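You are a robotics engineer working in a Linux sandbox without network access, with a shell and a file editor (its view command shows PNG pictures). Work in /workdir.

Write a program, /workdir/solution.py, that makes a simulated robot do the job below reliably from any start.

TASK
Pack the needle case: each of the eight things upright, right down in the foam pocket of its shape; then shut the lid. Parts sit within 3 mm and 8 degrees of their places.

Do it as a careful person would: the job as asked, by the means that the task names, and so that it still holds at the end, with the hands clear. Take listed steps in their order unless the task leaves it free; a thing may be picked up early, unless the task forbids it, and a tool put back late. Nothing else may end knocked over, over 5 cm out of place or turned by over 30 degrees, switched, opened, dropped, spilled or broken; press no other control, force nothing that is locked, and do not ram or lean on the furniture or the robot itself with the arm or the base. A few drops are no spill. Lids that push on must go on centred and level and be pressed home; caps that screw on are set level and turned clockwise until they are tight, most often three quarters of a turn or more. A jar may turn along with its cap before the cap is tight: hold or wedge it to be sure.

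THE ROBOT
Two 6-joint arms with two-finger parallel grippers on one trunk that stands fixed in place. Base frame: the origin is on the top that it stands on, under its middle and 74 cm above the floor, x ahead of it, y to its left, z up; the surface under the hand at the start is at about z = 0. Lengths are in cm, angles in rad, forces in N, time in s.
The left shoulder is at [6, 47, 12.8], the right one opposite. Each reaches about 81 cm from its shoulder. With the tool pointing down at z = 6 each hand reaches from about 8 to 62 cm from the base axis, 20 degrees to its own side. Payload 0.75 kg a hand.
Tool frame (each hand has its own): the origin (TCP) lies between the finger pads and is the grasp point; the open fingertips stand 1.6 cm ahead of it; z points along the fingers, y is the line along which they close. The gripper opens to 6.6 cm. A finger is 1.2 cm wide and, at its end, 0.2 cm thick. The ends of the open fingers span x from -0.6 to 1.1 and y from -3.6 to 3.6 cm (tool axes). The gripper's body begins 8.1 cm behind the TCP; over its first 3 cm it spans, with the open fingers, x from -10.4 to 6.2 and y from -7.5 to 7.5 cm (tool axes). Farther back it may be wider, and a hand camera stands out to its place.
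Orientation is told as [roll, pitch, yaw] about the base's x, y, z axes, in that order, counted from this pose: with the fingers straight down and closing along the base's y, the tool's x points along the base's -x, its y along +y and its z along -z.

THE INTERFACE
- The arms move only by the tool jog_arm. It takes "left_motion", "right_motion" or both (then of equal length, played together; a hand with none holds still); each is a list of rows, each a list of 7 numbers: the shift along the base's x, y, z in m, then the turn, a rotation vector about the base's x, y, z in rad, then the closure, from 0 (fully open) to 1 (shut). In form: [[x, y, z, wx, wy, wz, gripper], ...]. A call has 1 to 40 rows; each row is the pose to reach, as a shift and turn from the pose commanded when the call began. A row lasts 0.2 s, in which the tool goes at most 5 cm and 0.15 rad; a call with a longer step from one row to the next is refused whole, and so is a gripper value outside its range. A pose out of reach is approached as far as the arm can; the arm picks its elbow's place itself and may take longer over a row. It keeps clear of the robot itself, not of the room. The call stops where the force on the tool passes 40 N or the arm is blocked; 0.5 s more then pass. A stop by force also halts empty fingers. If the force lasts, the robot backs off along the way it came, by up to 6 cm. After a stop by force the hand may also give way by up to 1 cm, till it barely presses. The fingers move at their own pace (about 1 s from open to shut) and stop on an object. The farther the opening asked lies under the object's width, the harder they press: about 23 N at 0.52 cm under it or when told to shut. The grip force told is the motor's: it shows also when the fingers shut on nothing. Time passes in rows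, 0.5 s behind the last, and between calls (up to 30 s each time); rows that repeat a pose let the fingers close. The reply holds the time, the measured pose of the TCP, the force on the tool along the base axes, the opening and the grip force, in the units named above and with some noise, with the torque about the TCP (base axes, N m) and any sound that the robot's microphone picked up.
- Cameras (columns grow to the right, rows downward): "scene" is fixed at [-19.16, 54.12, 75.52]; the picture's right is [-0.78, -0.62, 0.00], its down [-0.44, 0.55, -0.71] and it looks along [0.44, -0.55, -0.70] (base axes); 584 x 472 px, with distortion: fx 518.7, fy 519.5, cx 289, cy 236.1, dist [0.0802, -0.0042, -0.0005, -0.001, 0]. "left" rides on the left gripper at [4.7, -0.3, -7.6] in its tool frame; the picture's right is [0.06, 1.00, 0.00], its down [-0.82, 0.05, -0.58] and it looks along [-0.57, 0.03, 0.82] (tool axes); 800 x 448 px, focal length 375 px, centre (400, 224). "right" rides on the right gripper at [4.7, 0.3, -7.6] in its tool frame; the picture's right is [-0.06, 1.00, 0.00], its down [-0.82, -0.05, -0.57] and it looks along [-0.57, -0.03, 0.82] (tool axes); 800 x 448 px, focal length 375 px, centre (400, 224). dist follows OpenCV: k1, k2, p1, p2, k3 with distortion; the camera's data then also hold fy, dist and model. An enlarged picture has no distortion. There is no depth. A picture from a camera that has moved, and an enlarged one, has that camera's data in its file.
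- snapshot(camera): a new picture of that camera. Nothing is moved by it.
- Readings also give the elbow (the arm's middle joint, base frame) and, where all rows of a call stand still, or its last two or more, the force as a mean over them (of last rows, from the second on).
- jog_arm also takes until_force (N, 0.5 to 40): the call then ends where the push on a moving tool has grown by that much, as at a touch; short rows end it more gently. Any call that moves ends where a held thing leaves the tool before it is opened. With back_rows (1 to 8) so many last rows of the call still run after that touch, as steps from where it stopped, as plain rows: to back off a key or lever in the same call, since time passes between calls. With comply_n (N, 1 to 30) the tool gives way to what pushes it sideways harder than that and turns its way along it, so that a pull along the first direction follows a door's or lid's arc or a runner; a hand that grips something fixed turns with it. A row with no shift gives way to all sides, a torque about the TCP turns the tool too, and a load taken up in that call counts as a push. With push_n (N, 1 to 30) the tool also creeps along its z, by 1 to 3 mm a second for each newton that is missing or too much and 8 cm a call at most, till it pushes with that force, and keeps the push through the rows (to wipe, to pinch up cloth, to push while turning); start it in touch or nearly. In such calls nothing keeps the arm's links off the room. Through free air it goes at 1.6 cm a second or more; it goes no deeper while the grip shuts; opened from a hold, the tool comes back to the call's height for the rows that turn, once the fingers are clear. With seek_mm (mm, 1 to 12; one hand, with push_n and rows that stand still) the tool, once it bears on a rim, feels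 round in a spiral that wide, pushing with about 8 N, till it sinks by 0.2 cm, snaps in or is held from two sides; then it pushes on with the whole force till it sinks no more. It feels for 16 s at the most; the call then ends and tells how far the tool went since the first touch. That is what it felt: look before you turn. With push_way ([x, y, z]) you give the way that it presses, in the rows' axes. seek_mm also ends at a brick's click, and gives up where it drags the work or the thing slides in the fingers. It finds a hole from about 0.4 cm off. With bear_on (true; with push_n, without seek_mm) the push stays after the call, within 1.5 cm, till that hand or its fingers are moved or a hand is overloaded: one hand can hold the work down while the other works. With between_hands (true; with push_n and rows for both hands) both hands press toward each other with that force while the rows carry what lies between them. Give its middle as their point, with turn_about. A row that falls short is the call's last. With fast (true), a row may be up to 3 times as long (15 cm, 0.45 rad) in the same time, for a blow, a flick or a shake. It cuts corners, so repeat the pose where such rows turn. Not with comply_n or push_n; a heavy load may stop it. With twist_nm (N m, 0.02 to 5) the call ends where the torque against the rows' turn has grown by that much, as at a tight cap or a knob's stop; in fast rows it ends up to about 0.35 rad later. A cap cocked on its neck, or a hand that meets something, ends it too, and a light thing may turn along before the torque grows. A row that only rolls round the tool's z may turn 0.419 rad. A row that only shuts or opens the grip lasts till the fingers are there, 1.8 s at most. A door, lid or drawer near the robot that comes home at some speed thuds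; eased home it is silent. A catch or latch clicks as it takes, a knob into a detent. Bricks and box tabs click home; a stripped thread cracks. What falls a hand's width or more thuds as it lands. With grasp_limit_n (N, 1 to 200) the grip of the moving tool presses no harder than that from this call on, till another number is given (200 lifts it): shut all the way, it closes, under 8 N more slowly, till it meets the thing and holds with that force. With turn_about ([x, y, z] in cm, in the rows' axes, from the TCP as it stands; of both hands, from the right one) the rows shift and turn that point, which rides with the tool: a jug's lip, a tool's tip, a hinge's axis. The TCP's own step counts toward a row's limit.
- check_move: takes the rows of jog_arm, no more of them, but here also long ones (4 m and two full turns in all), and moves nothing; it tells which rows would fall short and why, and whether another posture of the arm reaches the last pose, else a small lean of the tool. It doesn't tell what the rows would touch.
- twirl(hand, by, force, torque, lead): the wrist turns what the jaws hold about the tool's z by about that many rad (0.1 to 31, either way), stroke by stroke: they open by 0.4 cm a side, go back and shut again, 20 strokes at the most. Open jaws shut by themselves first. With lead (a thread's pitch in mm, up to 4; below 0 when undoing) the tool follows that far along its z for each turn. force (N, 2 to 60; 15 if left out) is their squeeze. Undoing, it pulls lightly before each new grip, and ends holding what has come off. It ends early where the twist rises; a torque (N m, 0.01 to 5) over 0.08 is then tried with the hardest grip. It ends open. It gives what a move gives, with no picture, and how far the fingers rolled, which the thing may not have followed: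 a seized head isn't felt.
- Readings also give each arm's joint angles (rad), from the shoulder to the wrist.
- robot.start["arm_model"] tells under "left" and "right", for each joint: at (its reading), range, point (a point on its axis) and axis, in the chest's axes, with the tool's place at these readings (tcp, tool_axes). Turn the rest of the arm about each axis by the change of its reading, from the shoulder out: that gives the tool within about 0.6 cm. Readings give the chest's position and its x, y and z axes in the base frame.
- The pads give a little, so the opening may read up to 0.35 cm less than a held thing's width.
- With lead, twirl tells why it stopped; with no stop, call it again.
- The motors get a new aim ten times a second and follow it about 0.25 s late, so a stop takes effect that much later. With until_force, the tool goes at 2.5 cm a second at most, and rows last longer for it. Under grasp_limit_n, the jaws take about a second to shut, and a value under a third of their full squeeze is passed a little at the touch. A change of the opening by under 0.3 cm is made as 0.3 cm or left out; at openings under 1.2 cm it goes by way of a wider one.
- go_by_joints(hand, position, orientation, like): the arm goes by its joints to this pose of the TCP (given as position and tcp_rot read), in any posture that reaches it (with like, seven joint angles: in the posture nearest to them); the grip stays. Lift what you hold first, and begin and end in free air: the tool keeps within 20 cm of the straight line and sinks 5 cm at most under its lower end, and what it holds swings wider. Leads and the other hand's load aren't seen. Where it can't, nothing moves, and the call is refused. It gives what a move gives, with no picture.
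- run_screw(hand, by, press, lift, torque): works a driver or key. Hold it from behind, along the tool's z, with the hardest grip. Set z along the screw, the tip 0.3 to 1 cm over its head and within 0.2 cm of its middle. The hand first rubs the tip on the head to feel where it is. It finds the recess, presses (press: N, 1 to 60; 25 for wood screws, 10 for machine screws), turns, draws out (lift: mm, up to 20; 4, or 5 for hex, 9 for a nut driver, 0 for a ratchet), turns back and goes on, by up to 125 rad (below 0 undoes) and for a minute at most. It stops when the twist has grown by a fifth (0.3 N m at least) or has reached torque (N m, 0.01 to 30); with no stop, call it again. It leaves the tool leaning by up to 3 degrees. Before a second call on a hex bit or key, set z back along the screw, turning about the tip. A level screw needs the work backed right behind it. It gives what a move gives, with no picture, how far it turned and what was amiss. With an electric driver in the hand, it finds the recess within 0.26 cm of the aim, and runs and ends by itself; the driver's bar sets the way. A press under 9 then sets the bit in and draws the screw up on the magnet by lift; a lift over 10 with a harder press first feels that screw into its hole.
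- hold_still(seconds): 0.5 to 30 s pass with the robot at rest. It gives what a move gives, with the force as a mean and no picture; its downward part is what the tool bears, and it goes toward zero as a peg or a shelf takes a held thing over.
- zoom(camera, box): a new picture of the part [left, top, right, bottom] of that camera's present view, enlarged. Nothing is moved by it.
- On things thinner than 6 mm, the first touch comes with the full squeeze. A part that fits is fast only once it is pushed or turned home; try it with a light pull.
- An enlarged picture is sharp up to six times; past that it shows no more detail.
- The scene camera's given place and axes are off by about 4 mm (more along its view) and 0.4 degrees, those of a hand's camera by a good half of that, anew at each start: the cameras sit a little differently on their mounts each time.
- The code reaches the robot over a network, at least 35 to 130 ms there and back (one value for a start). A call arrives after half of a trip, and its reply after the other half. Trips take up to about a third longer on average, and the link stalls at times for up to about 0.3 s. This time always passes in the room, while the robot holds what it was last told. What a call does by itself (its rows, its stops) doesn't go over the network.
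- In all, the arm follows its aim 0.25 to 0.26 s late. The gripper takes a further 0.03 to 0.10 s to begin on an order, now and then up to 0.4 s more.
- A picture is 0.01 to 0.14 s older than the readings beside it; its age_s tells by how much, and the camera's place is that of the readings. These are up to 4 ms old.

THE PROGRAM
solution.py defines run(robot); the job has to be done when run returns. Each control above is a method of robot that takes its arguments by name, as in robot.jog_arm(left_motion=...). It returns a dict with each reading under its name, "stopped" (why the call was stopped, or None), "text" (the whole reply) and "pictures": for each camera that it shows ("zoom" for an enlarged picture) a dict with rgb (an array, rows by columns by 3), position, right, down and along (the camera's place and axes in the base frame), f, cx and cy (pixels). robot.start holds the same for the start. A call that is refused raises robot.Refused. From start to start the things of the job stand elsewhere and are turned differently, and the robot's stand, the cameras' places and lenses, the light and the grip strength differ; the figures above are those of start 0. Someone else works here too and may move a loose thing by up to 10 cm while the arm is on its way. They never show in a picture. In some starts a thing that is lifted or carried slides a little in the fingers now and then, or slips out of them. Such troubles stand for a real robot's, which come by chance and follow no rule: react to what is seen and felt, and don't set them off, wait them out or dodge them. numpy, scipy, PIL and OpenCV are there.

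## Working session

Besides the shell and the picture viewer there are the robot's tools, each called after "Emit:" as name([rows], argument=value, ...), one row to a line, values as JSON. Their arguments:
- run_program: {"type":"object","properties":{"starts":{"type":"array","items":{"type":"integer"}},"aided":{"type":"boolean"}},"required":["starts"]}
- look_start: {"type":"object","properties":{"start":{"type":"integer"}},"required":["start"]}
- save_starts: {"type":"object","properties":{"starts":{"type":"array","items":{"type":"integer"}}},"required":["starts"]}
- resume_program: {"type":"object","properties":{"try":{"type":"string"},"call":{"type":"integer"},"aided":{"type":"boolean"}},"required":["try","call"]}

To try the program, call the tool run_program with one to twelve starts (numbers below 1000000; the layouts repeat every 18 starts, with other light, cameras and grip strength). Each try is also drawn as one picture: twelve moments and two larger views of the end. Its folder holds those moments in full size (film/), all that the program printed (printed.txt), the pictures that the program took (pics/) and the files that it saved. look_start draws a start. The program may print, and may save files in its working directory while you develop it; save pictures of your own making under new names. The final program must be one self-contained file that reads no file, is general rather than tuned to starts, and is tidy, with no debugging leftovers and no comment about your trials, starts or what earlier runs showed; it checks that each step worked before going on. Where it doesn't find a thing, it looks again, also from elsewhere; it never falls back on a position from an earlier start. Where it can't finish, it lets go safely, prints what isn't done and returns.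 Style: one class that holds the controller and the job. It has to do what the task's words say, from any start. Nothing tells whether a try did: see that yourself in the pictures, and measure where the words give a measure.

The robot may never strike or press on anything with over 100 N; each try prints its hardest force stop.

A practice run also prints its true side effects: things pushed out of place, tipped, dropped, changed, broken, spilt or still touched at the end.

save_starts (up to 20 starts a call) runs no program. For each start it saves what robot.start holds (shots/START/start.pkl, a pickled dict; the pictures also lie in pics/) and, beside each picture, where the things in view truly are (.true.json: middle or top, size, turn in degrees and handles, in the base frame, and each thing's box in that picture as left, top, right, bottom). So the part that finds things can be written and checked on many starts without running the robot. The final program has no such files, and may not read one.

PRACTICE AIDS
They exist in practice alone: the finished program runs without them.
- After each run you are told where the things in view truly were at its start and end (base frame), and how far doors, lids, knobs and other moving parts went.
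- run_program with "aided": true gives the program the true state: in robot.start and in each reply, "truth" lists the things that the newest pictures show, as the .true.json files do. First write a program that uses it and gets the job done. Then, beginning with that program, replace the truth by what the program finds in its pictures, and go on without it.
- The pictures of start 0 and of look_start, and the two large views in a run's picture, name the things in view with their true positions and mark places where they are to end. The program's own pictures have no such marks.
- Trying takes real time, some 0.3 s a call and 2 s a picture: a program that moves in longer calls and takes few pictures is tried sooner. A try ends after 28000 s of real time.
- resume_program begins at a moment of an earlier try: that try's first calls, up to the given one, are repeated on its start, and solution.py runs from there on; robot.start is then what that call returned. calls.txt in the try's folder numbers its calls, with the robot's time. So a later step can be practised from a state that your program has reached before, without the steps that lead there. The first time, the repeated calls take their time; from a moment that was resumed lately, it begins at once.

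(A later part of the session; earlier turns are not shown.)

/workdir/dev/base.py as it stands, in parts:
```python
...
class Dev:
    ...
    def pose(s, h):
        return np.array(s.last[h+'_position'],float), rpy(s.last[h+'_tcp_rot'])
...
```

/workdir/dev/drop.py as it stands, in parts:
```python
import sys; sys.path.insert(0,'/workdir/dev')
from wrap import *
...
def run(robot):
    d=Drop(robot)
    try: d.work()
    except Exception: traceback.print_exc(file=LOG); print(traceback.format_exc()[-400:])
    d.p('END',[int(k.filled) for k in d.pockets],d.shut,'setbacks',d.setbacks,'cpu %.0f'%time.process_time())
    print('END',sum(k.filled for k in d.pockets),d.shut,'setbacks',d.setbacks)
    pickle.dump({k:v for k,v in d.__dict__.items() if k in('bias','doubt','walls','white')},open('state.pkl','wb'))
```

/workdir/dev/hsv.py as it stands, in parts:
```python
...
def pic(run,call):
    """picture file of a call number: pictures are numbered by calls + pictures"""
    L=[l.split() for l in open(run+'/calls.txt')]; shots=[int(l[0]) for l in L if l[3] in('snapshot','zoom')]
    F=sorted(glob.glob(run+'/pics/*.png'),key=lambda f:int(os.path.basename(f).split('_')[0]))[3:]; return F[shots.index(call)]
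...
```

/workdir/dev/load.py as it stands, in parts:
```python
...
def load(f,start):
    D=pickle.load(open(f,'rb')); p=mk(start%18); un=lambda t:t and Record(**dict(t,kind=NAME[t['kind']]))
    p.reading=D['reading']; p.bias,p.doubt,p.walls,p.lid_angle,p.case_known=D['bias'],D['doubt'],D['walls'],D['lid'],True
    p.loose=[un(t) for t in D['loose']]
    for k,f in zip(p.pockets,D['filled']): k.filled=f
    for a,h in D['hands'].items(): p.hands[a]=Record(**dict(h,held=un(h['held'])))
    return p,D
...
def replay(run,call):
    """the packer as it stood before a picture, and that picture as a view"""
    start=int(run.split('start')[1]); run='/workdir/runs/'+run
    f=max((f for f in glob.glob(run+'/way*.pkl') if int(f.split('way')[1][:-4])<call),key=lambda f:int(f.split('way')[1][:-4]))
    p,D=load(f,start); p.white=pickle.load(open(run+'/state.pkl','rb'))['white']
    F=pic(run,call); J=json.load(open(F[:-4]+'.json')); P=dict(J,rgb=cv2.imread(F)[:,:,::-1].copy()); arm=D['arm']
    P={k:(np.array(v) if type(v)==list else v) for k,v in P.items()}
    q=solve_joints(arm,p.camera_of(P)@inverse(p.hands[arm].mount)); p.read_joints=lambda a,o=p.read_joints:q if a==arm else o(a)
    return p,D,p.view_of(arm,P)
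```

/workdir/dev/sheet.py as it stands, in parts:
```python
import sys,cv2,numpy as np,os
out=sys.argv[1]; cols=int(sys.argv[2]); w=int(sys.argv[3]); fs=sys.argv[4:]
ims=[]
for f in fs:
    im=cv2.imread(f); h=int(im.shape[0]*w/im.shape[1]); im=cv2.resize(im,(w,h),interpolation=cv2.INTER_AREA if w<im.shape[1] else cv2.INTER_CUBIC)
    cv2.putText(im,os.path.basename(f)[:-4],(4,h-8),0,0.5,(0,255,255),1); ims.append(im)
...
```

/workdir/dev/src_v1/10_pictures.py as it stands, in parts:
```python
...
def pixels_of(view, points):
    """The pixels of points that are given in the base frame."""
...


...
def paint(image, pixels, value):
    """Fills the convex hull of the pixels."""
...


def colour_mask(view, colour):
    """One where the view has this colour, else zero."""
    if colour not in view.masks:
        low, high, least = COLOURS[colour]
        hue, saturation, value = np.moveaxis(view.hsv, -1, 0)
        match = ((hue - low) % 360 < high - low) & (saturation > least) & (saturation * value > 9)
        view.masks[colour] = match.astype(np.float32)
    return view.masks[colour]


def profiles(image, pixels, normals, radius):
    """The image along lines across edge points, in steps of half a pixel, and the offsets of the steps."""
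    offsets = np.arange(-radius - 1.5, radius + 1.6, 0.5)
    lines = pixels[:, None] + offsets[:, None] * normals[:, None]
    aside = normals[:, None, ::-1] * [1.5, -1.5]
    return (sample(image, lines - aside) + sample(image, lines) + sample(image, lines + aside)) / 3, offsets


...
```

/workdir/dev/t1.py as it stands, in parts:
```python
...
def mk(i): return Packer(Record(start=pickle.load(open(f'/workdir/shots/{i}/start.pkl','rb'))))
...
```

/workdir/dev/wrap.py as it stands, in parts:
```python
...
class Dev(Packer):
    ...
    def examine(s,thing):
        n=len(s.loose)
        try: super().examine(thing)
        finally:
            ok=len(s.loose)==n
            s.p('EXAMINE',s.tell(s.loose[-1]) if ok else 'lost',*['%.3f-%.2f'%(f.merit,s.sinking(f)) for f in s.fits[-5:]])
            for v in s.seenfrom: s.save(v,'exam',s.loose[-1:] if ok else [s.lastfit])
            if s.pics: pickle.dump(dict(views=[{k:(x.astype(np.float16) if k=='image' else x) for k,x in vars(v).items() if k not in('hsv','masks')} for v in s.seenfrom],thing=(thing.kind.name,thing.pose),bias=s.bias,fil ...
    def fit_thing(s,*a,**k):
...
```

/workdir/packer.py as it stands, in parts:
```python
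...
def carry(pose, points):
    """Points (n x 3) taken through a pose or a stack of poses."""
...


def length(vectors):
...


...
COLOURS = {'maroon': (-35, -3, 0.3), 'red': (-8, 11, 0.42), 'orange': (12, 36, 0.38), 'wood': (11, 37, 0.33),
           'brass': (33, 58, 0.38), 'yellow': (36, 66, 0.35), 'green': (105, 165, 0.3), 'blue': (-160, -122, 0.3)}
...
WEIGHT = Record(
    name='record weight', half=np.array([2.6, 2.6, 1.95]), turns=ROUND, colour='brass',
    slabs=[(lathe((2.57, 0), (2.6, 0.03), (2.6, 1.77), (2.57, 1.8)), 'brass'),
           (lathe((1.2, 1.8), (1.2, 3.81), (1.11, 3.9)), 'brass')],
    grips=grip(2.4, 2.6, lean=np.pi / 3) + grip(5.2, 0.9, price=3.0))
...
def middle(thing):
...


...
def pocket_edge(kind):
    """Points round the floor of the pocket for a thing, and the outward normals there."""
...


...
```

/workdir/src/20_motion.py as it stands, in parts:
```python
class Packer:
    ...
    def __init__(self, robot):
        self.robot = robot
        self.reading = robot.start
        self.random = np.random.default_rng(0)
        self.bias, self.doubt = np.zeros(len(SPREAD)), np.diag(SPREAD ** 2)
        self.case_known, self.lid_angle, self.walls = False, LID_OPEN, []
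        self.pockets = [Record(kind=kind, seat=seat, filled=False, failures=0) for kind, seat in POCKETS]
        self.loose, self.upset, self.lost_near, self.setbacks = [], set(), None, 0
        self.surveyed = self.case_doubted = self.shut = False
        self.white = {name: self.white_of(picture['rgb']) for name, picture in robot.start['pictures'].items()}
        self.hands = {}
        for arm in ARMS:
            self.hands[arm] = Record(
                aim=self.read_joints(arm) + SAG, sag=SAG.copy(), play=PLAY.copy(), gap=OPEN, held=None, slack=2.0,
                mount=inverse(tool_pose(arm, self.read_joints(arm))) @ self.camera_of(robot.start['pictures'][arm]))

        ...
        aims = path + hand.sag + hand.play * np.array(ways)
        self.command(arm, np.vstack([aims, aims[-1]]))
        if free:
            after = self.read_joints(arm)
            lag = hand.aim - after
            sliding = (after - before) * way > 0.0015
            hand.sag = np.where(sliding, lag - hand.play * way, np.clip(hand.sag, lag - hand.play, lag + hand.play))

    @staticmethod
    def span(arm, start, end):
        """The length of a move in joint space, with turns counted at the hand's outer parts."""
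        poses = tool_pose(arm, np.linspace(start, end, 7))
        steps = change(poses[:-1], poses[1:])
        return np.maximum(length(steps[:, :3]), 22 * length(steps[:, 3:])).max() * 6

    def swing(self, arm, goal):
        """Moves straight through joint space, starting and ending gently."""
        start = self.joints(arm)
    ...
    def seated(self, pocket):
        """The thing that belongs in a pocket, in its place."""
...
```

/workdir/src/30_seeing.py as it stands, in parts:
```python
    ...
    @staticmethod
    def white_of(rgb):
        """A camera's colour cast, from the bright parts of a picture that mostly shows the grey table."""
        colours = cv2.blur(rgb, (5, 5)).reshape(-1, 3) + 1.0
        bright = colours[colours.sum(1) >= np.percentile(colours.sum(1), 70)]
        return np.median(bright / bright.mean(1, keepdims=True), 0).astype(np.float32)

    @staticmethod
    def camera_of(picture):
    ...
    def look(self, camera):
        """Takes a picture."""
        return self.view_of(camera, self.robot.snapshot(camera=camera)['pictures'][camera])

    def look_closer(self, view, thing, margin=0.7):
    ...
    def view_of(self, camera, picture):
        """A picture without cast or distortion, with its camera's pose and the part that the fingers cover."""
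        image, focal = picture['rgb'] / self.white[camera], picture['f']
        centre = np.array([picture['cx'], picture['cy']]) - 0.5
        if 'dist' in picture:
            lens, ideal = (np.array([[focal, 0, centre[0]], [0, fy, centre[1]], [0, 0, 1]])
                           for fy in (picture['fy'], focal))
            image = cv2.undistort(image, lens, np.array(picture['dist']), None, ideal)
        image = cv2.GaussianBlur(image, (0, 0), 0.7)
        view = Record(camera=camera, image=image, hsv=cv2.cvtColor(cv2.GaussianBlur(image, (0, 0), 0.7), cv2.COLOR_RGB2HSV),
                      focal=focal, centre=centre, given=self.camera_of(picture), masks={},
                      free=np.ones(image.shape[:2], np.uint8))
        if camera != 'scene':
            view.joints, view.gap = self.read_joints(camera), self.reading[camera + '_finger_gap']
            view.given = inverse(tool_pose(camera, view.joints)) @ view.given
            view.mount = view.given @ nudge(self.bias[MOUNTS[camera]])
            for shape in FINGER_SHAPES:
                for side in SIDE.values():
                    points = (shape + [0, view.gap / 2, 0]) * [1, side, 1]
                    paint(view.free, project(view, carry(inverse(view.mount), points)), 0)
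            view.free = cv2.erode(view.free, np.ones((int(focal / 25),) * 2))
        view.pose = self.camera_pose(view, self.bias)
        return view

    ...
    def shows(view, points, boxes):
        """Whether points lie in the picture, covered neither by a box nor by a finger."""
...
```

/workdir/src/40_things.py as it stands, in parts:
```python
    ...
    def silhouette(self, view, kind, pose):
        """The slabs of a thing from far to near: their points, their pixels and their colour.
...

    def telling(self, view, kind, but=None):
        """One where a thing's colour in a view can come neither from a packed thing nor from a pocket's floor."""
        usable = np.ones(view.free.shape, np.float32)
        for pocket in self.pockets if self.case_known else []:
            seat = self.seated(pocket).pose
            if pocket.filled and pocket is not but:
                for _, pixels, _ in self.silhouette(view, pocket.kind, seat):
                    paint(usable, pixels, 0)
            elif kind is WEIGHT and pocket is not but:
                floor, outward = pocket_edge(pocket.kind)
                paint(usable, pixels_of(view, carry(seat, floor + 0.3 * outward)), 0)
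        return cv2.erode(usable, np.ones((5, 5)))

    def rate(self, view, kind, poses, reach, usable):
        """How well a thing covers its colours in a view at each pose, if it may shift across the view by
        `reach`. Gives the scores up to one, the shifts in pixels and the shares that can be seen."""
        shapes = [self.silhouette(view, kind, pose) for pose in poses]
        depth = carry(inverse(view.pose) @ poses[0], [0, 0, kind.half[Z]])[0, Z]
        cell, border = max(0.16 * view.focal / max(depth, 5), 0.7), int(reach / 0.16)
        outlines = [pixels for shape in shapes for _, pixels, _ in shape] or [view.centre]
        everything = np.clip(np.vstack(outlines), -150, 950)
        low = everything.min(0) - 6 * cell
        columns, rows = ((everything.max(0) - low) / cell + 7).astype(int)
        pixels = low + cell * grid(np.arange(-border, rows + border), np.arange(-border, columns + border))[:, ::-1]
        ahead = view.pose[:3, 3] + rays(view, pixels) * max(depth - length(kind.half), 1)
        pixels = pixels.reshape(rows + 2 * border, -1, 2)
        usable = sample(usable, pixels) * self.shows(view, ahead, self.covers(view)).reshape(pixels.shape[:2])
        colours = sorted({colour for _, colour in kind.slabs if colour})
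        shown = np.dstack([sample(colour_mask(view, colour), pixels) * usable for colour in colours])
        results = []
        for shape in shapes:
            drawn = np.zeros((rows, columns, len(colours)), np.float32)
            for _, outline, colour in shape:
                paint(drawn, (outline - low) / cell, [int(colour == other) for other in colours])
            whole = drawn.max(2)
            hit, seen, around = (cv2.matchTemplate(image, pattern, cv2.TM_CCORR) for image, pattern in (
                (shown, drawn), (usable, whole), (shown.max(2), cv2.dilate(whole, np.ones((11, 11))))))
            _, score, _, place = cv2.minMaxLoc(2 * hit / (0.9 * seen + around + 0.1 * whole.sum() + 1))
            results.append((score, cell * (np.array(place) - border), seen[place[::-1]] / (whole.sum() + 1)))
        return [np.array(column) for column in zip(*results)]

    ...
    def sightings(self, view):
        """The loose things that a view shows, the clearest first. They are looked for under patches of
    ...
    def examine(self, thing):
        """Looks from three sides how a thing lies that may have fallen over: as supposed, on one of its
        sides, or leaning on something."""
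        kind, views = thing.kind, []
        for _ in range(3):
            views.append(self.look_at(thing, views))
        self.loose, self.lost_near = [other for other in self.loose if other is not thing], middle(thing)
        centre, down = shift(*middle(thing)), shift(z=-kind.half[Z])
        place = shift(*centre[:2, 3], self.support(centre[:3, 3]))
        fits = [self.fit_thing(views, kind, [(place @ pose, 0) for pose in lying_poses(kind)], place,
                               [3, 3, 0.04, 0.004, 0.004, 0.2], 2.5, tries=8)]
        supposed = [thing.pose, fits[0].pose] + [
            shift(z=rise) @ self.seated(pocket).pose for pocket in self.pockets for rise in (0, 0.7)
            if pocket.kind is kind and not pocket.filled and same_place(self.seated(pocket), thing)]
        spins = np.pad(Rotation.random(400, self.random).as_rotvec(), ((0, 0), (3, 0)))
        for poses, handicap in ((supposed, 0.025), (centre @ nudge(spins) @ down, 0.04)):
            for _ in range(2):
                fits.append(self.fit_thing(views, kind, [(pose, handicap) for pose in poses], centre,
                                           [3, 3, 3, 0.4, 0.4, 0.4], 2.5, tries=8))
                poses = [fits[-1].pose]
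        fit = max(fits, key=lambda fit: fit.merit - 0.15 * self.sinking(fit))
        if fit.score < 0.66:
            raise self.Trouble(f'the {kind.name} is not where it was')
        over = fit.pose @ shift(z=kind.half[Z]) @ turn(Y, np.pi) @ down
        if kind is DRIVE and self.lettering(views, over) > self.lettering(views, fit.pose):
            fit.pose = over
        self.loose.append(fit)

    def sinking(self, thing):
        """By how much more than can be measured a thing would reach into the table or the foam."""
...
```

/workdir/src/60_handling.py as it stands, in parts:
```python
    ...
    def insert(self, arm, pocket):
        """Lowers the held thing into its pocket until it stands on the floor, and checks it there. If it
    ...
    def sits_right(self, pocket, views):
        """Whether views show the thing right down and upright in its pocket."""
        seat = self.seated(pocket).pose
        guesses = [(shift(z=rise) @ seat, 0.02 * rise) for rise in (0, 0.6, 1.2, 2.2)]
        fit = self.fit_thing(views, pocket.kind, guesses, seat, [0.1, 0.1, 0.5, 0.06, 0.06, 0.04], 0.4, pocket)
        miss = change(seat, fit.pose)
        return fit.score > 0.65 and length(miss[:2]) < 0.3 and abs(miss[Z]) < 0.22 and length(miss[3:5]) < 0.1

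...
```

Emit:
save_starts(starts=[1080,1081,1082,1083,1084,1085,1086,1087,1088,1089,1090,1091,1092,1093,1094,1095,1096,1097,1098,1099])

```text
shots/1080: start.pkl, pics/000_scene.true.json, pics/000_right.true.json, pics/000_left.true.json
shots/1081: start.pkl, pics/000_scene.true.json, pics/000_right.true.json, pics/000_left.true.json
shots/1082: start.pkl, pics/000_scene.true.json, pics/000_right.true.json, pics/000_left.true.json
shots/1083: start.pkl, pics/000_scene.true.json, pics/000_right.true.json, pics/000_left.true.json
shots/1084: start.pkl, pics/000_scene.true.json, pics/000_right.true.json, pics/000_left.true.json
shots/1085: start.pkl, pics/000_scene.true.json, pics/000_right.true.json, pics/000_left.true.json
shots/1086: start.pkl, pics/000_scene.true.json, pics/000_right.true.json, pics/000_left.true.json
shots/1087: start.pkl, pics/000_scene.true.json, pics/000_right.true.json, pics/000_left.true.json
shots/1088: start.pkl, pics/000_scene.true.json, pics/000_right.true.json, pics/000_left.true.json
shots/1089: start.pkl, pics/000_scene.true.json, pics/000_right.true.json, pics/000_left.true.json
shots/1090: start.pkl, pics/000_scene.true.json, pics/000_right.true.json, pics/000_left.true.json
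shots/1091: start.pkl, pics/000_scene.true.json, pics/000_right.true.json, pics/000_left.true.json
shots/1092: start.pkl, pics/000_scene.true.json, pics/000_right.true.json, pics/000_left.true.json
shots/1093: start.pkl, pics/000_scene.true.json, pics/000_right.true.json, pics/000_left.true.json
shots/1094: start.pkl, pics/000_scene.true.json, pics/000_right.true.json, pics/000_left.true.json
shots/1095: start.pkl, pics/000_scene.true.json, pics/000_right.true.json, pics/000_left.true.json
shots/1096: start.pkl, pics/000_scene.true.json, pics/000_right.true.json, pics/000_left.true.json
shots/1097: start.pkl, pics/000_scene.true.json, pics/000_right.true.json, pics/000_left.true.json
shots/1098: start.pkl, pics/000_scene.true.json, pics/000_right.true.json, pics/000_left.true.json
shots/1099: start.pkl, pics/000_scene.true.json, pics/000_right.true.json, pics/000_left.true.json
```

Emit:
save_starts(starts=[1100,1101,1102,1103,1104,1105,1106,1107,1108,1109,1110,1111,1112,1113,1114,1115,1116,1117,1118,1119])

```text
shots/1100: start.pkl, pics/000_scene.true.json, pics/000_right.true.json, pics/000_left.true.json
shots/1101: start.pkl, pics/000_scene.true.json, pics/000_right.true.json, pics/000_left.true.json
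shots/1102: start.pkl, pics/000_scene.true.json, pics/000_right.true.json, pics/000_left.true.json
shots/1103: start.pkl, pics/000_scene.true.json, pics/000_right.true.json, pics/000_left.true.json
shots/1104: start.pkl, pics/000_scene.true.json, pics/000_right.true.json, pics/000_left.true.json
shots/1105: start.pkl, pics/000_scene.true.json, pics/000_right.true.json, pics/000_left.true.json
shots/1106: start.pkl, pics/000_scene.true.json, pics/000_right.true.json, pics/000_left.true.json
shots/1107: start.pkl, pics/000_scene.true.json, pics/000_right.true.json, pics/000_left.true.json
shots/1108: start.pkl, pics/000_scene.true.json, pics/000_right.true.json, pics/000_left.true.json
shots/1109: start.pkl, pics/000_scene.true.json, pics/000_right.true.json, pics/000_left.true.json
shots/1110: start.pkl, pics/000_scene.true.json, pics/000_right.true.json, pics/000_left.true.json
shots/1111: start.pkl, pics/000_scene.true.json, pics/000_right.true.json, pics/000_left.true.json
shots/1112: start.pkl, pics/000_scene.true.json, pics/000_right.true.json, pics/000_left.true.json
shots/1113: start.pkl, pics/000_scene.true.json, pics/000_right.true.json, pics/000_left.true.json
shots/1114: start.pkl, pics/000_scene.true.json, pics/000_right.true.json, pics/000_left.true.json
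shots/1115: start.pkl, pics/000_scene.true.json, pics/000_right.true.json, pics/000_left.true.json
shots/1116: start.pkl, pics/000_scene.true.json, pics/000_right.true.json, pics/000_left.true.json
shots/1117: start.pkl, pics/000_scene.true.json, pics/000_right.true.json, pics/000_left.true.json
shots/1118: start.pkl, pics/000_scene.true.json, pics/000_right.true.json, pics/000_left.true.json
shots/1119: start.pkl, pics/000_scene.true.json, pics/000_right.true.json, pics/000_left.true.json
```

Emit:
save_starts(starts=[1120,1121,1122,1123,1124,1125,1126,1127,1128,1129,1130,1131,1132,1133,1134,1135,1136,1137,1138,1139])

```text
shots/1120: start.pkl, pics/000_scene.true.json, pics/000_right.true.json, pics/000_left.true.json
shots/1121: start.pkl, pics/000_scene.true.json, pics/000_right.true.json, pics/000_left.true.json
shots/1122: start.pkl, pics/000_scene.true.json, pics/000_right.true.json, pics/000_left.true.json
shots/1123: start.pkl, pics/000_scene.true.json, pics/000_right.true.json, pics/000_left.true.json
shots/1124: start.pkl, pics/000_scene.true.json, pics/000_right.true.json, pics/000_left.true.json
shots/1125: start.pkl, pics/000_scene.true.json, pics/000_right.true.json, pics/000_left.true.json
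shots/1126: start.pkl, pics/000_scene.true.json, pics/000_right.true.json, pics/000_left.true.json
shots/1127: start.pkl, pics/000_scene.true.json, pics/000_right.true.json, pics/000_left.true.json
shots/1128: start.pkl, pics/000_scene.true.json, pics/000_right.true.json, pics/000_left.true.json
shots/1129: start.pkl, pics/000_scene.true.json, pics/000_right.true.json, pics/000_left.true.json
shots/1130: start.pkl, pics/000_scene.true.json, pics/000_right.true.json, pics/000_left.true.json
shots/1131: start.pkl, pics/000_scene.true.json, pics/000_right.true.json, pics/000_left.true.json
shots/1132: start.pkl, pics/000_scene.true.json, pics/000_right.true.json, pics/000_left.true.json
shots/1133: start.pkl, pics/000_scene.true.json, pics/000_right.true.json, pics/000_left.true.json
shots/1134: start.pkl, pics/000_scene.true.json, pics/000_right.true.json, pics/000_left.true.json
shots/1135: start.pkl, pics/000_scene.true.json, pics/000_right.true.json, pics/000_left.true.json
shots/1136: start.pkl, pics/000_scene.true.json, pics/000_right.true.json, pics/000_left.true.json
shots/1137: start.pkl, pics/000_scene.true.json, pics/000_right.true.json, pics/000_left.true.json
shots/1138: start.pkl, pics/000_scene.true.json, pics/000_right.true.json, pics/000_left.true.json
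shots/1139: start.pkl, pics/000_scene.true.json, pics/000_right.true.json, pics/000_left.true.json
```

Emit:
save_starts(starts=[1140,1141,1142,1143,1144,1145,1146,1147,1148,1149,1150,1151,1152,1153,1154,1155,1156,1157,1158,1159])

```text
shots/1140: start.pkl, pics/000_scene.true.json, pics/000_right.true.json, pics/000_left.true.json
shots/1141: start.pkl, pics/000_scene.true.json, pics/000_right.true.json, pics/000_left.true.json
shots/1142: start.pkl, pics/000_scene.true.json, pics/000_right.true.json, pics/000_left.true.json
shots/1143: start.pkl, pics/000_scene.true.json, pics/000_right.true.json, pics/000_left.true.json
shots/1144: start.pkl, pics/000_scene.true.json, pics/000_right.true.json, pics/000_left.true.json
shots/1145: start.pkl, pics/000_scene.true.json, pics/000_right.true.json, pics/000_left.true.json
shots/1146: start.pkl, pics/000_scene.true.json, pics/000_right.true.json, pics/000_left.true.json
shots/1147: start.pkl, pics/000_scene.true.json, pics/000_right.true.json, pics/000_left.true.json
shots/1148: start.pkl, pics/000_scene.true.json, pics/000_right.true.json, pics/000_left.true.json
shots/1149: start.pkl, pics/000_scene.true.json, pics/000_right.true.json, pics/000_left.true.json
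shots/1150: start.pkl, pics/000_scene.true.json, pics/000_right.true.json, pics/000_left.true.json
shots/1151: start.pkl, pics/000_scene.true.json, pics/000_right.true.json, pics/000_left.true.json
shots/1152: start.pkl, pics/000_scene.true.json, pics/000_right.true.json, pics/000_left.true.json
shots/1153: start.pkl, pics/000_scene.true.json, pics/000_right.true.json, pics/000_left.true.json
shots/1154: start.pkl, pics/000_scene.true.json, pics/000_right.true.json, pics/000_left.true.json
shots/1155: start.pkl, pics/000_scene.true.json, pics/000_right.true.json, pics/000_left.true.json
shots/1156: start.pkl, pics/000_scene.true.json, pics/000_right.true.json, pics/000_left.true.json
shots/1157: start.pkl, pics/000_scene.true.json, pics/000_right.true.json, pics/000_left.true.json
shots/1158: start.pkl, pics/000_scene.true.json, pics/000_right.true.json, pics/000_left.true.json
shots/1159: start.pkl, pics/000_scene.true.json, pics/000_right.true.json, pics/000_left.true.json
```

Emit:
save_starts(starts=[1160,1161,1162,1163,1164,1165,1166,1167,1168,1169,1170,1171,1172,1173,1174,1175,1176,1177,1178,1179])

```text
shots/1160: start.pkl, pics/000_scene.true.json, pics/000_right.true.json, pics/000_left.true.json
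shots/1161: start.pkl, pics/000_scene.true.json, pics/000_right.true.json, pics/000_left.true.json
shots/1162: start.pkl, pics/000_scene.true.json, pics/000_right.true.json, pics/000_left.true.json
shots/1163: start.pkl, pics/000_scene.true.json, pics/000_right.true.json, pics/000_left.true.json
shots/1164: start.pkl, pics/000_scene.true.json, pics/000_right.true.json, pics/000_left.true.json
shots/1165: start.pkl, pics/000_scene.true.json, pics/000_right.true.json, pics/000_left.true.json
shots/1166: start.pkl, pics/000_scene.true.json, pics/000_right.true.json, pics/000_left.true.json
shots/1167: start.pkl, pics/000_scene.true.json, pics/000_right.true.json, pics/000_left.true.json
shots/1168: start.pkl, pics/000_scene.true.json, pics/000_right.true.json, pics/000_left.true.json
shots/1169: start.pkl, pics/000_scene.true.json, pics/000_right.true.json, pics/000_left.true.json
shots/1170: start.pkl, pics/000_scene.true.json, pics/000_right.true.json, pics/000_left.true.json
shots/1171: start.pkl, pics/000_scene.true.json, pics/000_right.true.json, pics/000_left.true.json
shots/1172: start.pkl, pics/000_scene.true.json, pics/000_right.true.json, pics/000_left.true.json
shots/1173: start.pkl, pics/000_scene.true.json, pics/000_right.true.json, pics/000_left.true.json
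shots/1174: start.pkl, pics/000_scene.true.json, pics/000_right.true.json, pics/000_left.true.json
shots/1175: start.pkl, pics/000_scene.true.json, pics/000_right.true.json, pics/000_left.true.json
shots/1176: start.pkl, pics/000_scene.true.json, pics/000_right.true.json, pics/000_left.true.json
shots/1177: start.pkl, pics/000_scene.true.json, pics/000_right.true.json, pics/000_left.true.json
shots/1178: start.pkl, pics/000_scene.true.json, pics/000_right.true.json, pics/000_left.true.json
shots/1179: start.pkl, pics/000_scene.true.json, pics/000_right.true.json, pics/000_left.true.json
```

```bash
cd /workdir && cat > dev/t6.py <<'EOF'
import cv2,numpy as np,glob,os
R=[]
for d in glob.glob('/workdir/shots/*'):
    i=int(os.path.basename(d))
    for c in ('scene','left','right'):
        im=cv2.imread(f'{d}/pics/000_{c}.png').astype(np.float32); g=im.mean(2)
        col=cv2.blur(im,(5,5)).reshape(-1,3)+1; br=col[col.sum(1)>=np.percentile(col.sum(1),70)]; w=np.median(br/br.mean(1,keepdims=True),0)
        hp=g-cv2.GaussianBlur(g,(0,0),2); m=g>np.percentile(g,70)
        e=lambda s:np.percentile(np.hypot(*np.gradient(cv2.GaussianBlur(g,(0,0),s))),99.7)
        R.append((i,c,np.percentile(g,85),np.percentile(g,5),w[2]/w[0],w[1],np.median(np.abs(hp[m]))/g[m].mean()*100,e(.7)/e(2.5)))
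for k,n in enumerate(('p85','p5','r/b','g','noise%','sharp'),2):
    for cams in (('scene',),('left','right')):
        S=sorted([r for r in R if r[1] in cams],key=lambda r:r[k])
        print(n,cams[0],'med %.2f'%S[len(S)//2][k],'| lo',*['%d%s:%.2f'%(r[0],r[1][0],r[k]) for r in S[:5]],'| hi',*['%d%s:%.2f'%(r[0],r[1][0],r[k]) for r in S[:-8:-1]])
EOF
python3 dev/t6.py
```

```text
p85 scene med 135.00 | lo 1166s:103.67 1151s:106.00 1169s:108.67 1132s:116.33 1131s:117.00 | hi 1051s:190.67 1009s:175.67 1084s:174.67 1165s:170.67 1076s:169.33 1026s:168.67 1156s:167.67
p85 left med 133.00 | lo 1009r:54.67 11r:92.67 2l:97.33 1178l:102.00 1151r:103.67 | hi 1048r:255.00 1171l:248.00 1176l:206.00 1156l:197.33 1177l:190.33 1047l:183.00 1054l:182.67
p5 scene med 11.33 | lo 1166s:2.33 1132s:2.67 1117s:3.33 1052s:3.33 1169s:4.00 | hi 1097s:30.67 1172s:29.00 1100s:26.00 1177s:24.67 1115s:24.00 1170s:23.33 1005s:23.33
p5 left med 4.33 | lo 1009r:0.67 2l:1.67 8r:2.00 1031r:2.00 1178l:2.00 | hi 1048r:25.33 1171l:17.33 1176l:12.00 1177l:12.00 1054l:10.67 1005l:8.67 1017l:8.33
r/b scene med 1.04 | lo 1009s:0.77 1141s:0.85 1092s:0.87 1177s:0.87 1086s:0.89 | hi 3s:1.37 1079s:1.19 1132s:1.18 1054s:1.17 1085s:1.16 1139s:1.16 1137s:1.16
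r/b left med 1.04 | lo 1159r:0.81 1051l:0.83 1002l:0.85 0r:0.88 1031l:0.88 | hi 1162l:1.31 1008l:1.27 1058r:1.25 1093r:1.24 1019r:1.22 1139l:1.22 1136l:1.22
g scene med 1.00 | lo 3s:0.97 1043s:0.98 1069s:0.98 1106s:0.98 1063s:0.98 | hi 1096s:1.03 1132s:1.02 1005s:1.02 7s:1.02 1036s:1.02 1153s:1.02 1168s:1.02
g left med 1.00 | lo 1162l:0.97 1013r:0.98 1018r:0.98 1086r:0.98 2r:0.98 | hi 1008l:1.03 1005l:1.03 1044l:1.02 1151l:1.02 1002l:1.02 1051l:1.02 1085l:1.02
noise% scene med 0.74 | lo 1097s:0.41 1058s:0.41 1127s:0.42 1175s:0.42 1064s:0.43 | hi 1053s:1.49 1154s:1.45 1132s:1.44 1096s:1.38 1169s:1.33 1099s:1.31 1104s:1.28
noise% left med 0.65 | lo 1048r:0.11 1171l:0.17 1176l:0.29 1050l:0.29 1011r:0.29 | hi 1023r:1.68 1019r:1.67 1164r:1.59 2l:1.41 1054r:1.38 1107r:1.37 1073r:1.35
sharp scene med 2.61 | lo 1071s:2.23 1098s:2.24 1127s:2.27 8s:2.28 1143s:2.28 | hi 1074s:2.99 1168s:2.97 1029s:2.96 1030s:2.96 1080s:2.93 1153s:2.91 1156s:2.90
sharp left med 2.37 | lo 1159r:1.81 1015r:1.82 1161r:1.82 1039r:1.84 1165r:1.84 | hi 1032l:2.97 6l:2.97 1179l:2.95 1063r:2.93 1009r:2.90 1127r:2.89 1041r:2.89
```

```bash
cd /workdir && sed -n '/^\[4[0-9]\]/,/^\[91\]/p' runs/022_start1051/log.txt | cut -c1-330; sed -n 44,56p runs/022_start1051/calls.txt | cut -c1-100; python3 dev/sheet.py v/a.jpg 3 560 $(ls runs/022_start1051/d00[4-9]*.jpg | head -12)
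```

```text
[43] obs scene drive(9.4,34.4 0.91/1.0 err1.4) centre(45.7,-14.7 0.89/1.0 err1.2) brush(5.9,-24.2 0.80/1.0 err1.2) box(20.7,23.0 0.78/1.0 err1.3) weight(12.7,4.6 0.76/1.0 err1.2) centre(4.0,11.0 0.79/1.0 err1.2) bottle(32.0,33.8 0.75/1.0 err1.5) box(12.0,-3.2 0.73/1.0 err1.2)
[43] === MOVE weight left 2.3 direct w 2.4 lean 15
[47] obs left weight(12.7,4.5 0.95/1.0 err1.2) box(12.1,-3.4 0.86/0.9 err1.1)
[52] at take < advance
Setback: the fingers did not close on the record weight.
[66] EXAMINE weight(15.2,11.0 0.74/0.7 UP[-1.  -0.3 -0. ] err1.9 WRONG0) 0.213-0.00 0.463-0.00 0.739-0.84 0.268-1.65 0.664-0.90
[66] === MOVE weight left 9.2 direct w 2.4 lean 55
[70] obs left weight(14.6,11.3 0.88/1.0 UP[-1.  -0.3 -0. ] err2.5 WRONG0)
[74] at take < advance
Setback: the fingers did not close on the record weight.
[91] EXAMINE weight(16.5,11.4 0.93/1.0 err1.4) 1.060-0.00 1.033-0.00 1.035-0.00 1.020-0.00 1.019-0.00
44 156.8 s jog_arm
45 160.9 s jog_arm
46 165.7 s jog_arm
47 165.8 s snapshot
48 167.9 s jog_arm
49 168.9 s jog_arm
50 170.3 s jog_arm
51 172.4 s jog_arm
52 174.0 s jog_arm
53 175.4 s jog_arm
54 177.9 s jog_arm
55 182.3 s jog_arm
56 190.4 s jog_arm
```

View /workdir/v/a.jpg

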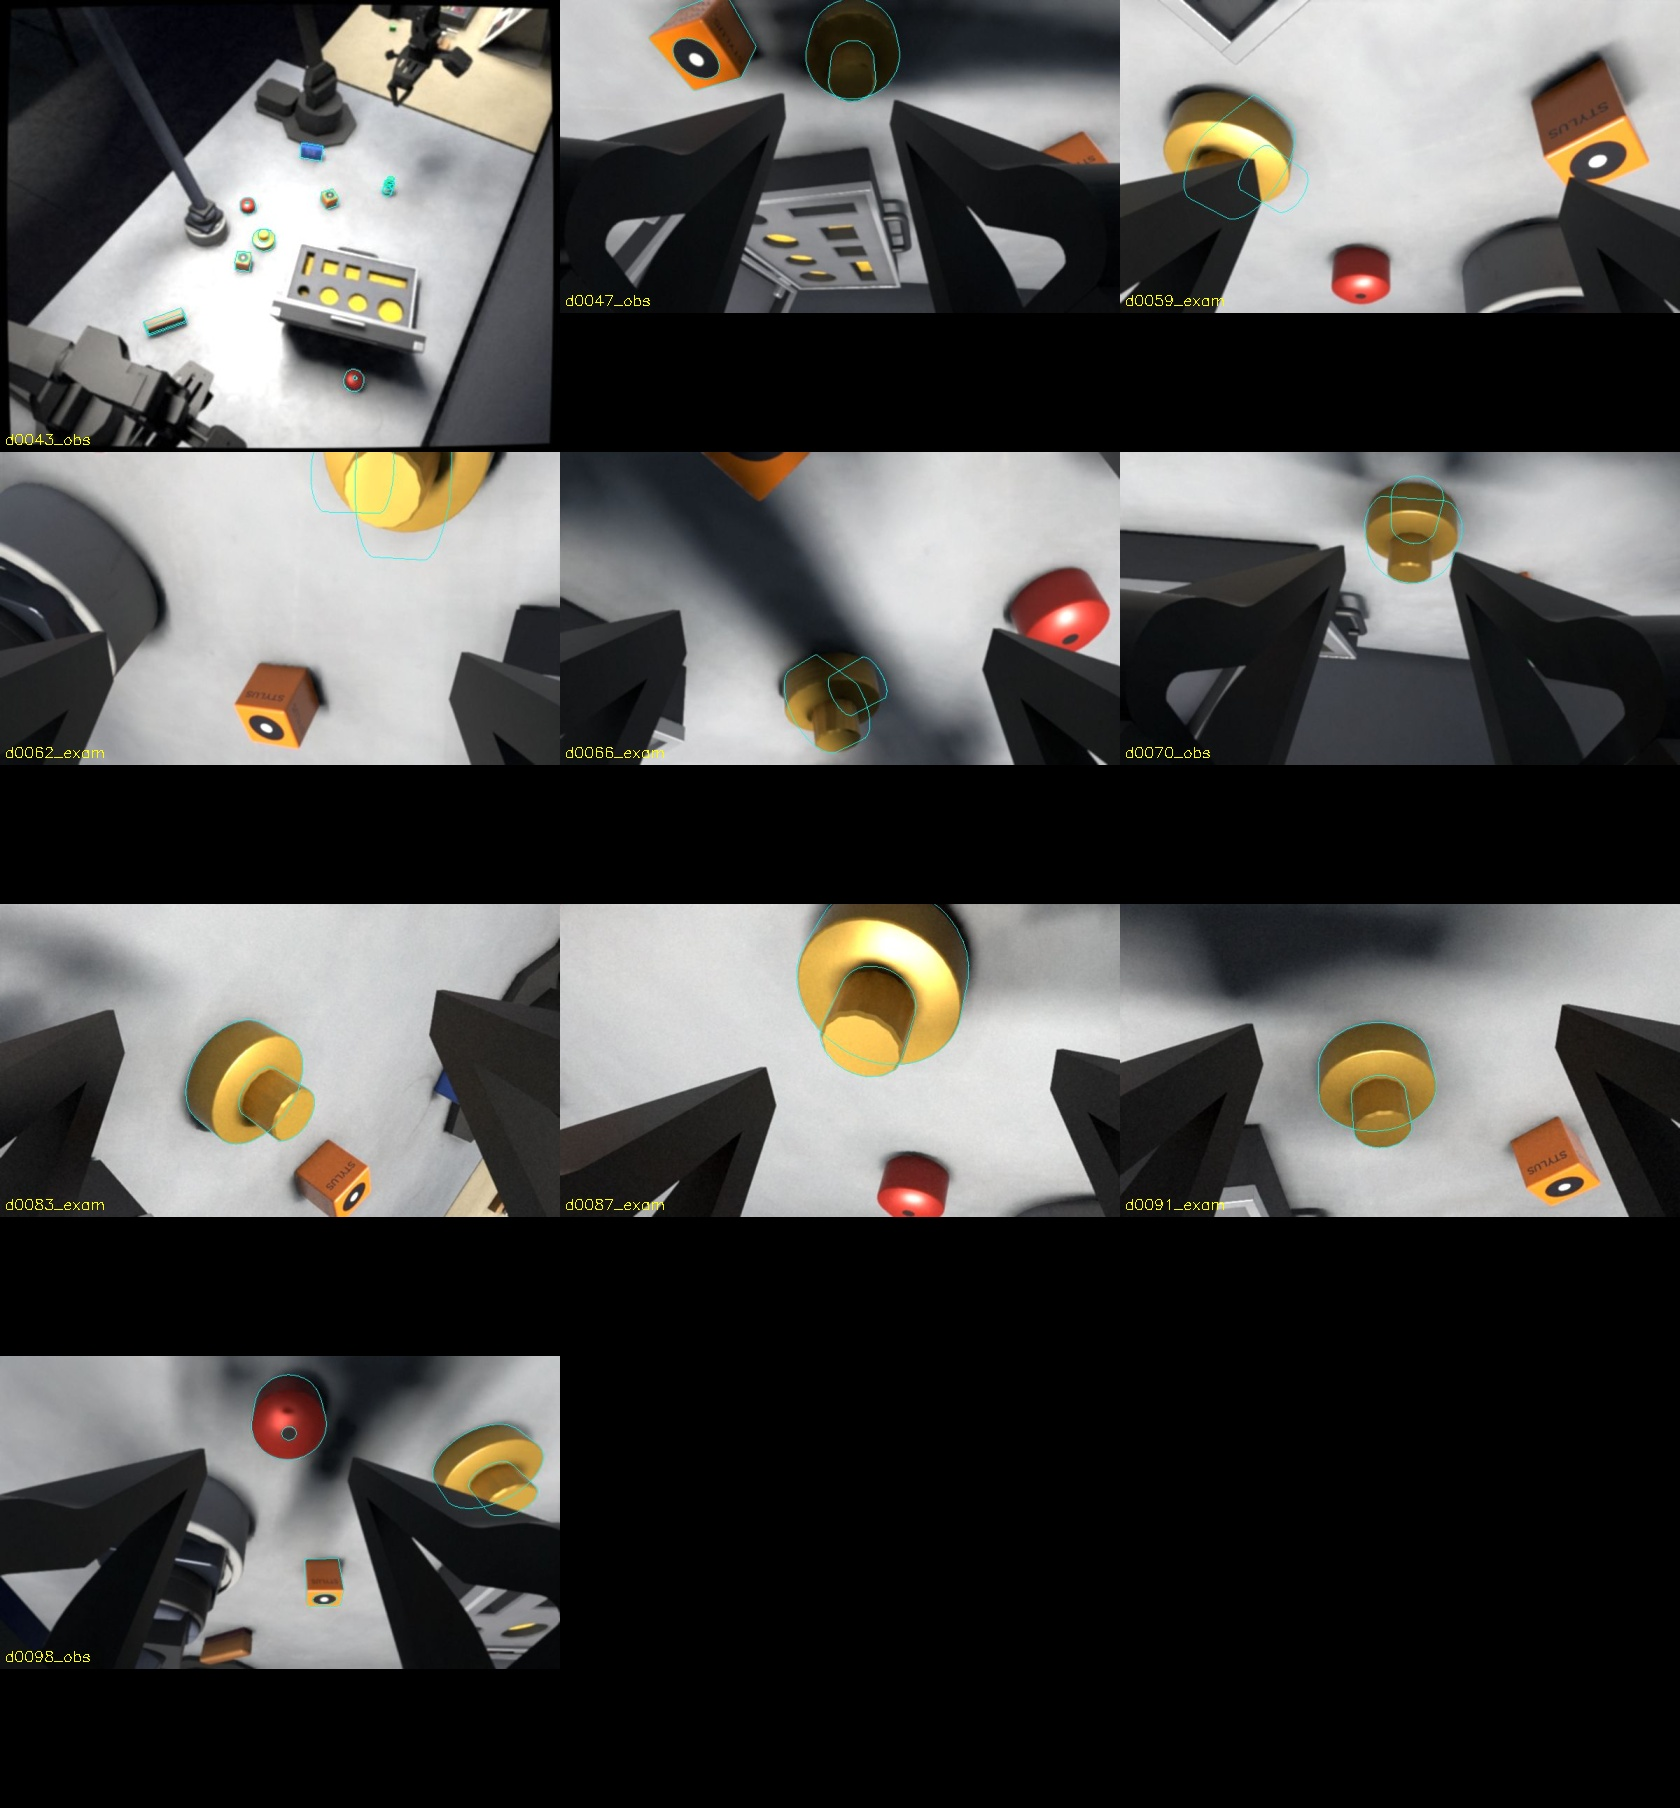

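```bash
cd /workdir && grep -n "hsv\|\.white" src/*.py dev/*.py | grep -v "^dev/hsv\|src_v1\|fallback" | cut -c1-140; cat > /tmp/e.py <<'EOF'
import sys; sys.path.insert(0,'dev'); from ed import *
cut('10_pictures.py',"def colour_mask(view, colour):","def profiles(",'''def has_colour(image, low, high, least):
    """Where the hue lies between two bounds and the saturation is high enough."""
    hue, saturation, value = np.moveaxis(cv2.cvtColor(image, cv2.COLOR_RGB2HSV), -1, 0)
    return ((hue - low) % 360 < high - low) & (saturation > least) & (saturation * value > 9)


def colour_mask(view, colour):
    """One where the view has this colour, else zero. Where the colour's main channel is overexposed,
    that channel may be brighter than it shows."""
    if colour not in view.masks:
        low, high, least = COLOURS[colour]
        main = round((low + high) / 240) % 3
        match = has_colour(view.smooth, low, high, least)
        glaring = view.glare[..., main]
        for gain in (1.2, 1.45) if glaring.any() else ():
            restored = view.smooth[None, glaring]
            restored[..., main] *= gain
            match[glaring] |= has_colour(restored, low, high, least)[0]
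        view.masks[colour] = match.astype(np.float32)
    return view.masks[colour]


''')
cut('30_seeing.py',"    def white_of(rgb):","    @staticmethod\n    def camera_of",'''    def white_of(rgb):
        """A camera's colour cast and lack of light, from the bright parts of a picture of the grey table."""
        colours = cv2.blur(rgb, (5, 5)).reshape(-1, 3) + 1.0
        bright = colours[colours.sum(1) >= np.percentile(colours.sum(1), 70)]
        return np.median(bright / np.maximum(bright.mean(1, keepdims=True), 120), 0)

''')
sub('30_seeing.py',"""        return self.view_of(camera, self.robot.snapshot(camera=camera)['pictures'][camera])
""","""        picture = self.robot.snapshot(camera=camera)['pictures'][camera]
        self.whites[camera].append(self.white_of(picture['rgb']))
        return self.view_of(camera, picture)
""")
sub('30_seeing.py',"""        image, focal = picture['rgb'] / self.white[camera], picture['f']
""","""        white = np.median(self.whites[camera], 0).astype(np.float32)
        image, focal = picture['rgb'] / white, picture['f']
""")
cut('30_seeing.py',"        view = Record(camera=camera, image=image, hsv","        if camera != 'scene':\n            view.joints",'''        smooth = cv2.GaussianBlur(image, (0, 0), 0.7)
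        glare = (smooth * white > 244) & (smooth.min(2) < 0.8 * smooth.max(2))[..., None]
        view = Record(camera=camera, image=image, smooth=smooth, glare=glare, masks={}, focal=focal, centre=centre,
                      given=self.camera_of(picture), free=np.ones(image.shape[:2], np.uint8))
''')
sub('20_motion.py',"self.white = {name: self.white_of(picture['rgb']) for","self.whites = {name: [self.white_of(picture['rgb'])] for")
cut('40_things.py',"    def telling(self","    def rate(self",'''    def telling(self, view, kind, but=None):
        """One where a thing's colour in a view can come neither from a packed thing nor from a pocket's floor.
        The yellow floors look like brass, and like any warm colour where they are overexposed."""
        usable, floors = np.ones(view.free.shape, np.float32), np.zeros(view.free.shape, np.uint8)
        for pocket in [pocket for pocket in self.pockets if self.case_known and pocket is not but]:
            seat = self.seated(pocket).pose
            if pocket.filled:
                for _, pixels, _ in self.silhouette(view, pocket.kind, seat):
                    paint(usable, pixels, 0)
            else:
                floor, outward = pocket_edge(pocket.kind)
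                paint(floors, pixels_of(view, carry(seat, floor + 0.3 * outward)), 1)
        usable[(floors > 0) & (view.glare[..., 0] | (kind is WEIGHT))] = 0
        return cv2.erode(usable, np.ones((5, 5)))

''')
sub('40_things.py',"""            fit.pose = over
        self.loose.append(fit)
""","""            fit.pose = over
        fit.sure = length(middle(fit) - middle(thing)) < 2.5
        self.loose.append(fit)
""")
sub('40_things.py','''sides, or leaning on something."""''','''sides, or leaning on something. It stays in doubt if it isn't where the views were aimed."""''')
sub('60_handling.py',"abs(miss[Z]) < 0.22 and","-0.27 < miss[Z] < 0.22 and")
EOF
python3 /tmp/e.py; bash dev/build.sh
sed -i "s/if k in('bias','doubt','walls','white')/if k in('bias','doubt','walls','whites')/" dev/whole.py dev/drop.py
sed -i "s/if k not in('hsv','masks')/if k not in('smooth','masks')/" dev/wrap.py
sed -i "s/p.white=pickle.load(open(run+'\/state.pkl','rb'))\['white'\]/S=pickle.load(open(run+'\/state.pkl','rb')); p.whites=S.get('whites') or {k:[w] for k,w in S['white'].items()}/; s/p=mk(start%18)/p=mk(start if os.path.exists(f'\/workdir\/shots\/{start}') else start%18)/" dev/load.py
cat > /tmp/t.py <<'EOF'
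import sys; sys.path.insert(0,'/workdir/dev')
from load import *
r='/workdir/runs/022_start1048'; p=mk(1048); out=[]
for c in (33,87,100,113,118,140,185,852,879,896):
    F=pic(r,c); J=json.load(open(F[:-4]+'.json')); P={k:(np.array(v) if type(v)==list else v) for k,v in J.items()}; P['rgb']=cv2.imread(F)[:,:,::-1].copy()
    v=p.view_of('right',P); m=np.dstack([colour_mask(v,'brass'),colour_mask(v,'wood'),colour_mask(v,'red')])*255
    h=210; out.append(np.hstack([cv2.resize(x,(375,h)) for x in (P['rgb'][:,:,::-1],m.astype(np.uint8))]))
cv2.imwrite('/workdir/v/a.jpg',np.vstack([np.hstack(out[i:i+2]) for i in range(0,10,2)]))
for c in (87,118,122,124,146,166,520,757,784):
    p,D,v=replay('022_start1048',c); print(c,[(t.kind.name,middle(t).round(1).tolist(),round(float(t.score),2),round(float(t.pose[2,2]),1)) for t in p.sightings(v)])
EOF
python3 /tmp/t.py
```

```text
src/10_pictures.py:35:        hue, saturation, value = np.moveaxis(view.hsv, -1, 0)
src/20_motion.py:18:        self.white = {name: self.white_of(picture['rgb']) for name, picture in robot.start['pictures'].items()}
src/30_seeing.py:37:        image, focal = picture['rgb'] / self.white[camera], picture['f']
src/30_seeing.py:44:        view = Record(camera=camera, image=image, hsv=cv2.cvtColor(cv2.GaussianBlur(image, (0, 0), 0.7), cv2.COLOR_RGB2H
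dev/load.py:11:from hsv import pic
dev/load.py:16:    p,D=load(f,start); p.white=pickle.load(open(run+'/state.pkl','rb'))['white']
dev/shape.py:20:            hsv=cv2.cvtColor(im/255,cv2.COLOR_RGB2HSV); lo,hi,sm=COLOURS[KINDS[name].colour]; hh=(hsv[...,0]-lo+360)%360; m=
dev/t5.py:16:    print(s,'found %d/%d'%(len(sc),n),bad,'| white',*[ '%.2f,%.2f'%(p.white[c][0],p.white[c][2]) for c in ('scene','left','righ
dev/wrap.py:68:            if s.pics: pickle.dump(dict(views=[{k:(x.astype(np.float16) if k=='image' else x) for k,x in vars(v).items() if k
87 [('record brush', [49.1, -10.4, 1.7], 0.85, 1.0), ('stylus box', [44.4, -27.0, 1.6], 0.83, 1.0)]
118 [('music drive', [50.6, 23.2, 2.2], 0.93, 1.0), ('record brush', [48.9, -10.4, 1.7], 0.91, 1.0), ('stylus box', [44.6, 33.4, 1.7], 0.91, 1.0)]
122 [('music drive', [50.6, 23.0, 2.2], 0.93, 1.0), ('stylus box', [44.7, 32.5, 1.7], 0.9, 1.0)]
124 [('music drive', [50.4, 22.5, 2.2], 0.91, 1.0), ('record brush', [48.9, -10.6, 1.7], 0.82, 1.0), ('stylus box', [44.5, 32.5, 1.7], 0.85, 1.0), ('record centre', [38.5, 20.8, 1.3], 0.75, 1.0)]
146 [('music drive', [50.6, 22.8, 2.2], 0.9, 1.0), ('record brush', [49.1, -10.4, 1.7], 0.91, 1.0)]
166 []
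520 [('music drive', [50.5, 23.1, 2.2], 0.93, 1.0), ('record brush', [48.9, -10.5, 1.7], 0.92, 1.0), ('stylus box', [44.6, 33.1, 1.7], 0.91, 1.0)]
757 [('record brush', [48.9, -10.4, 1.7], 0.92, 1.0)]
784 [('record brush', [48.9, -10.5, 1.7], 0.92, 1.0)]
```

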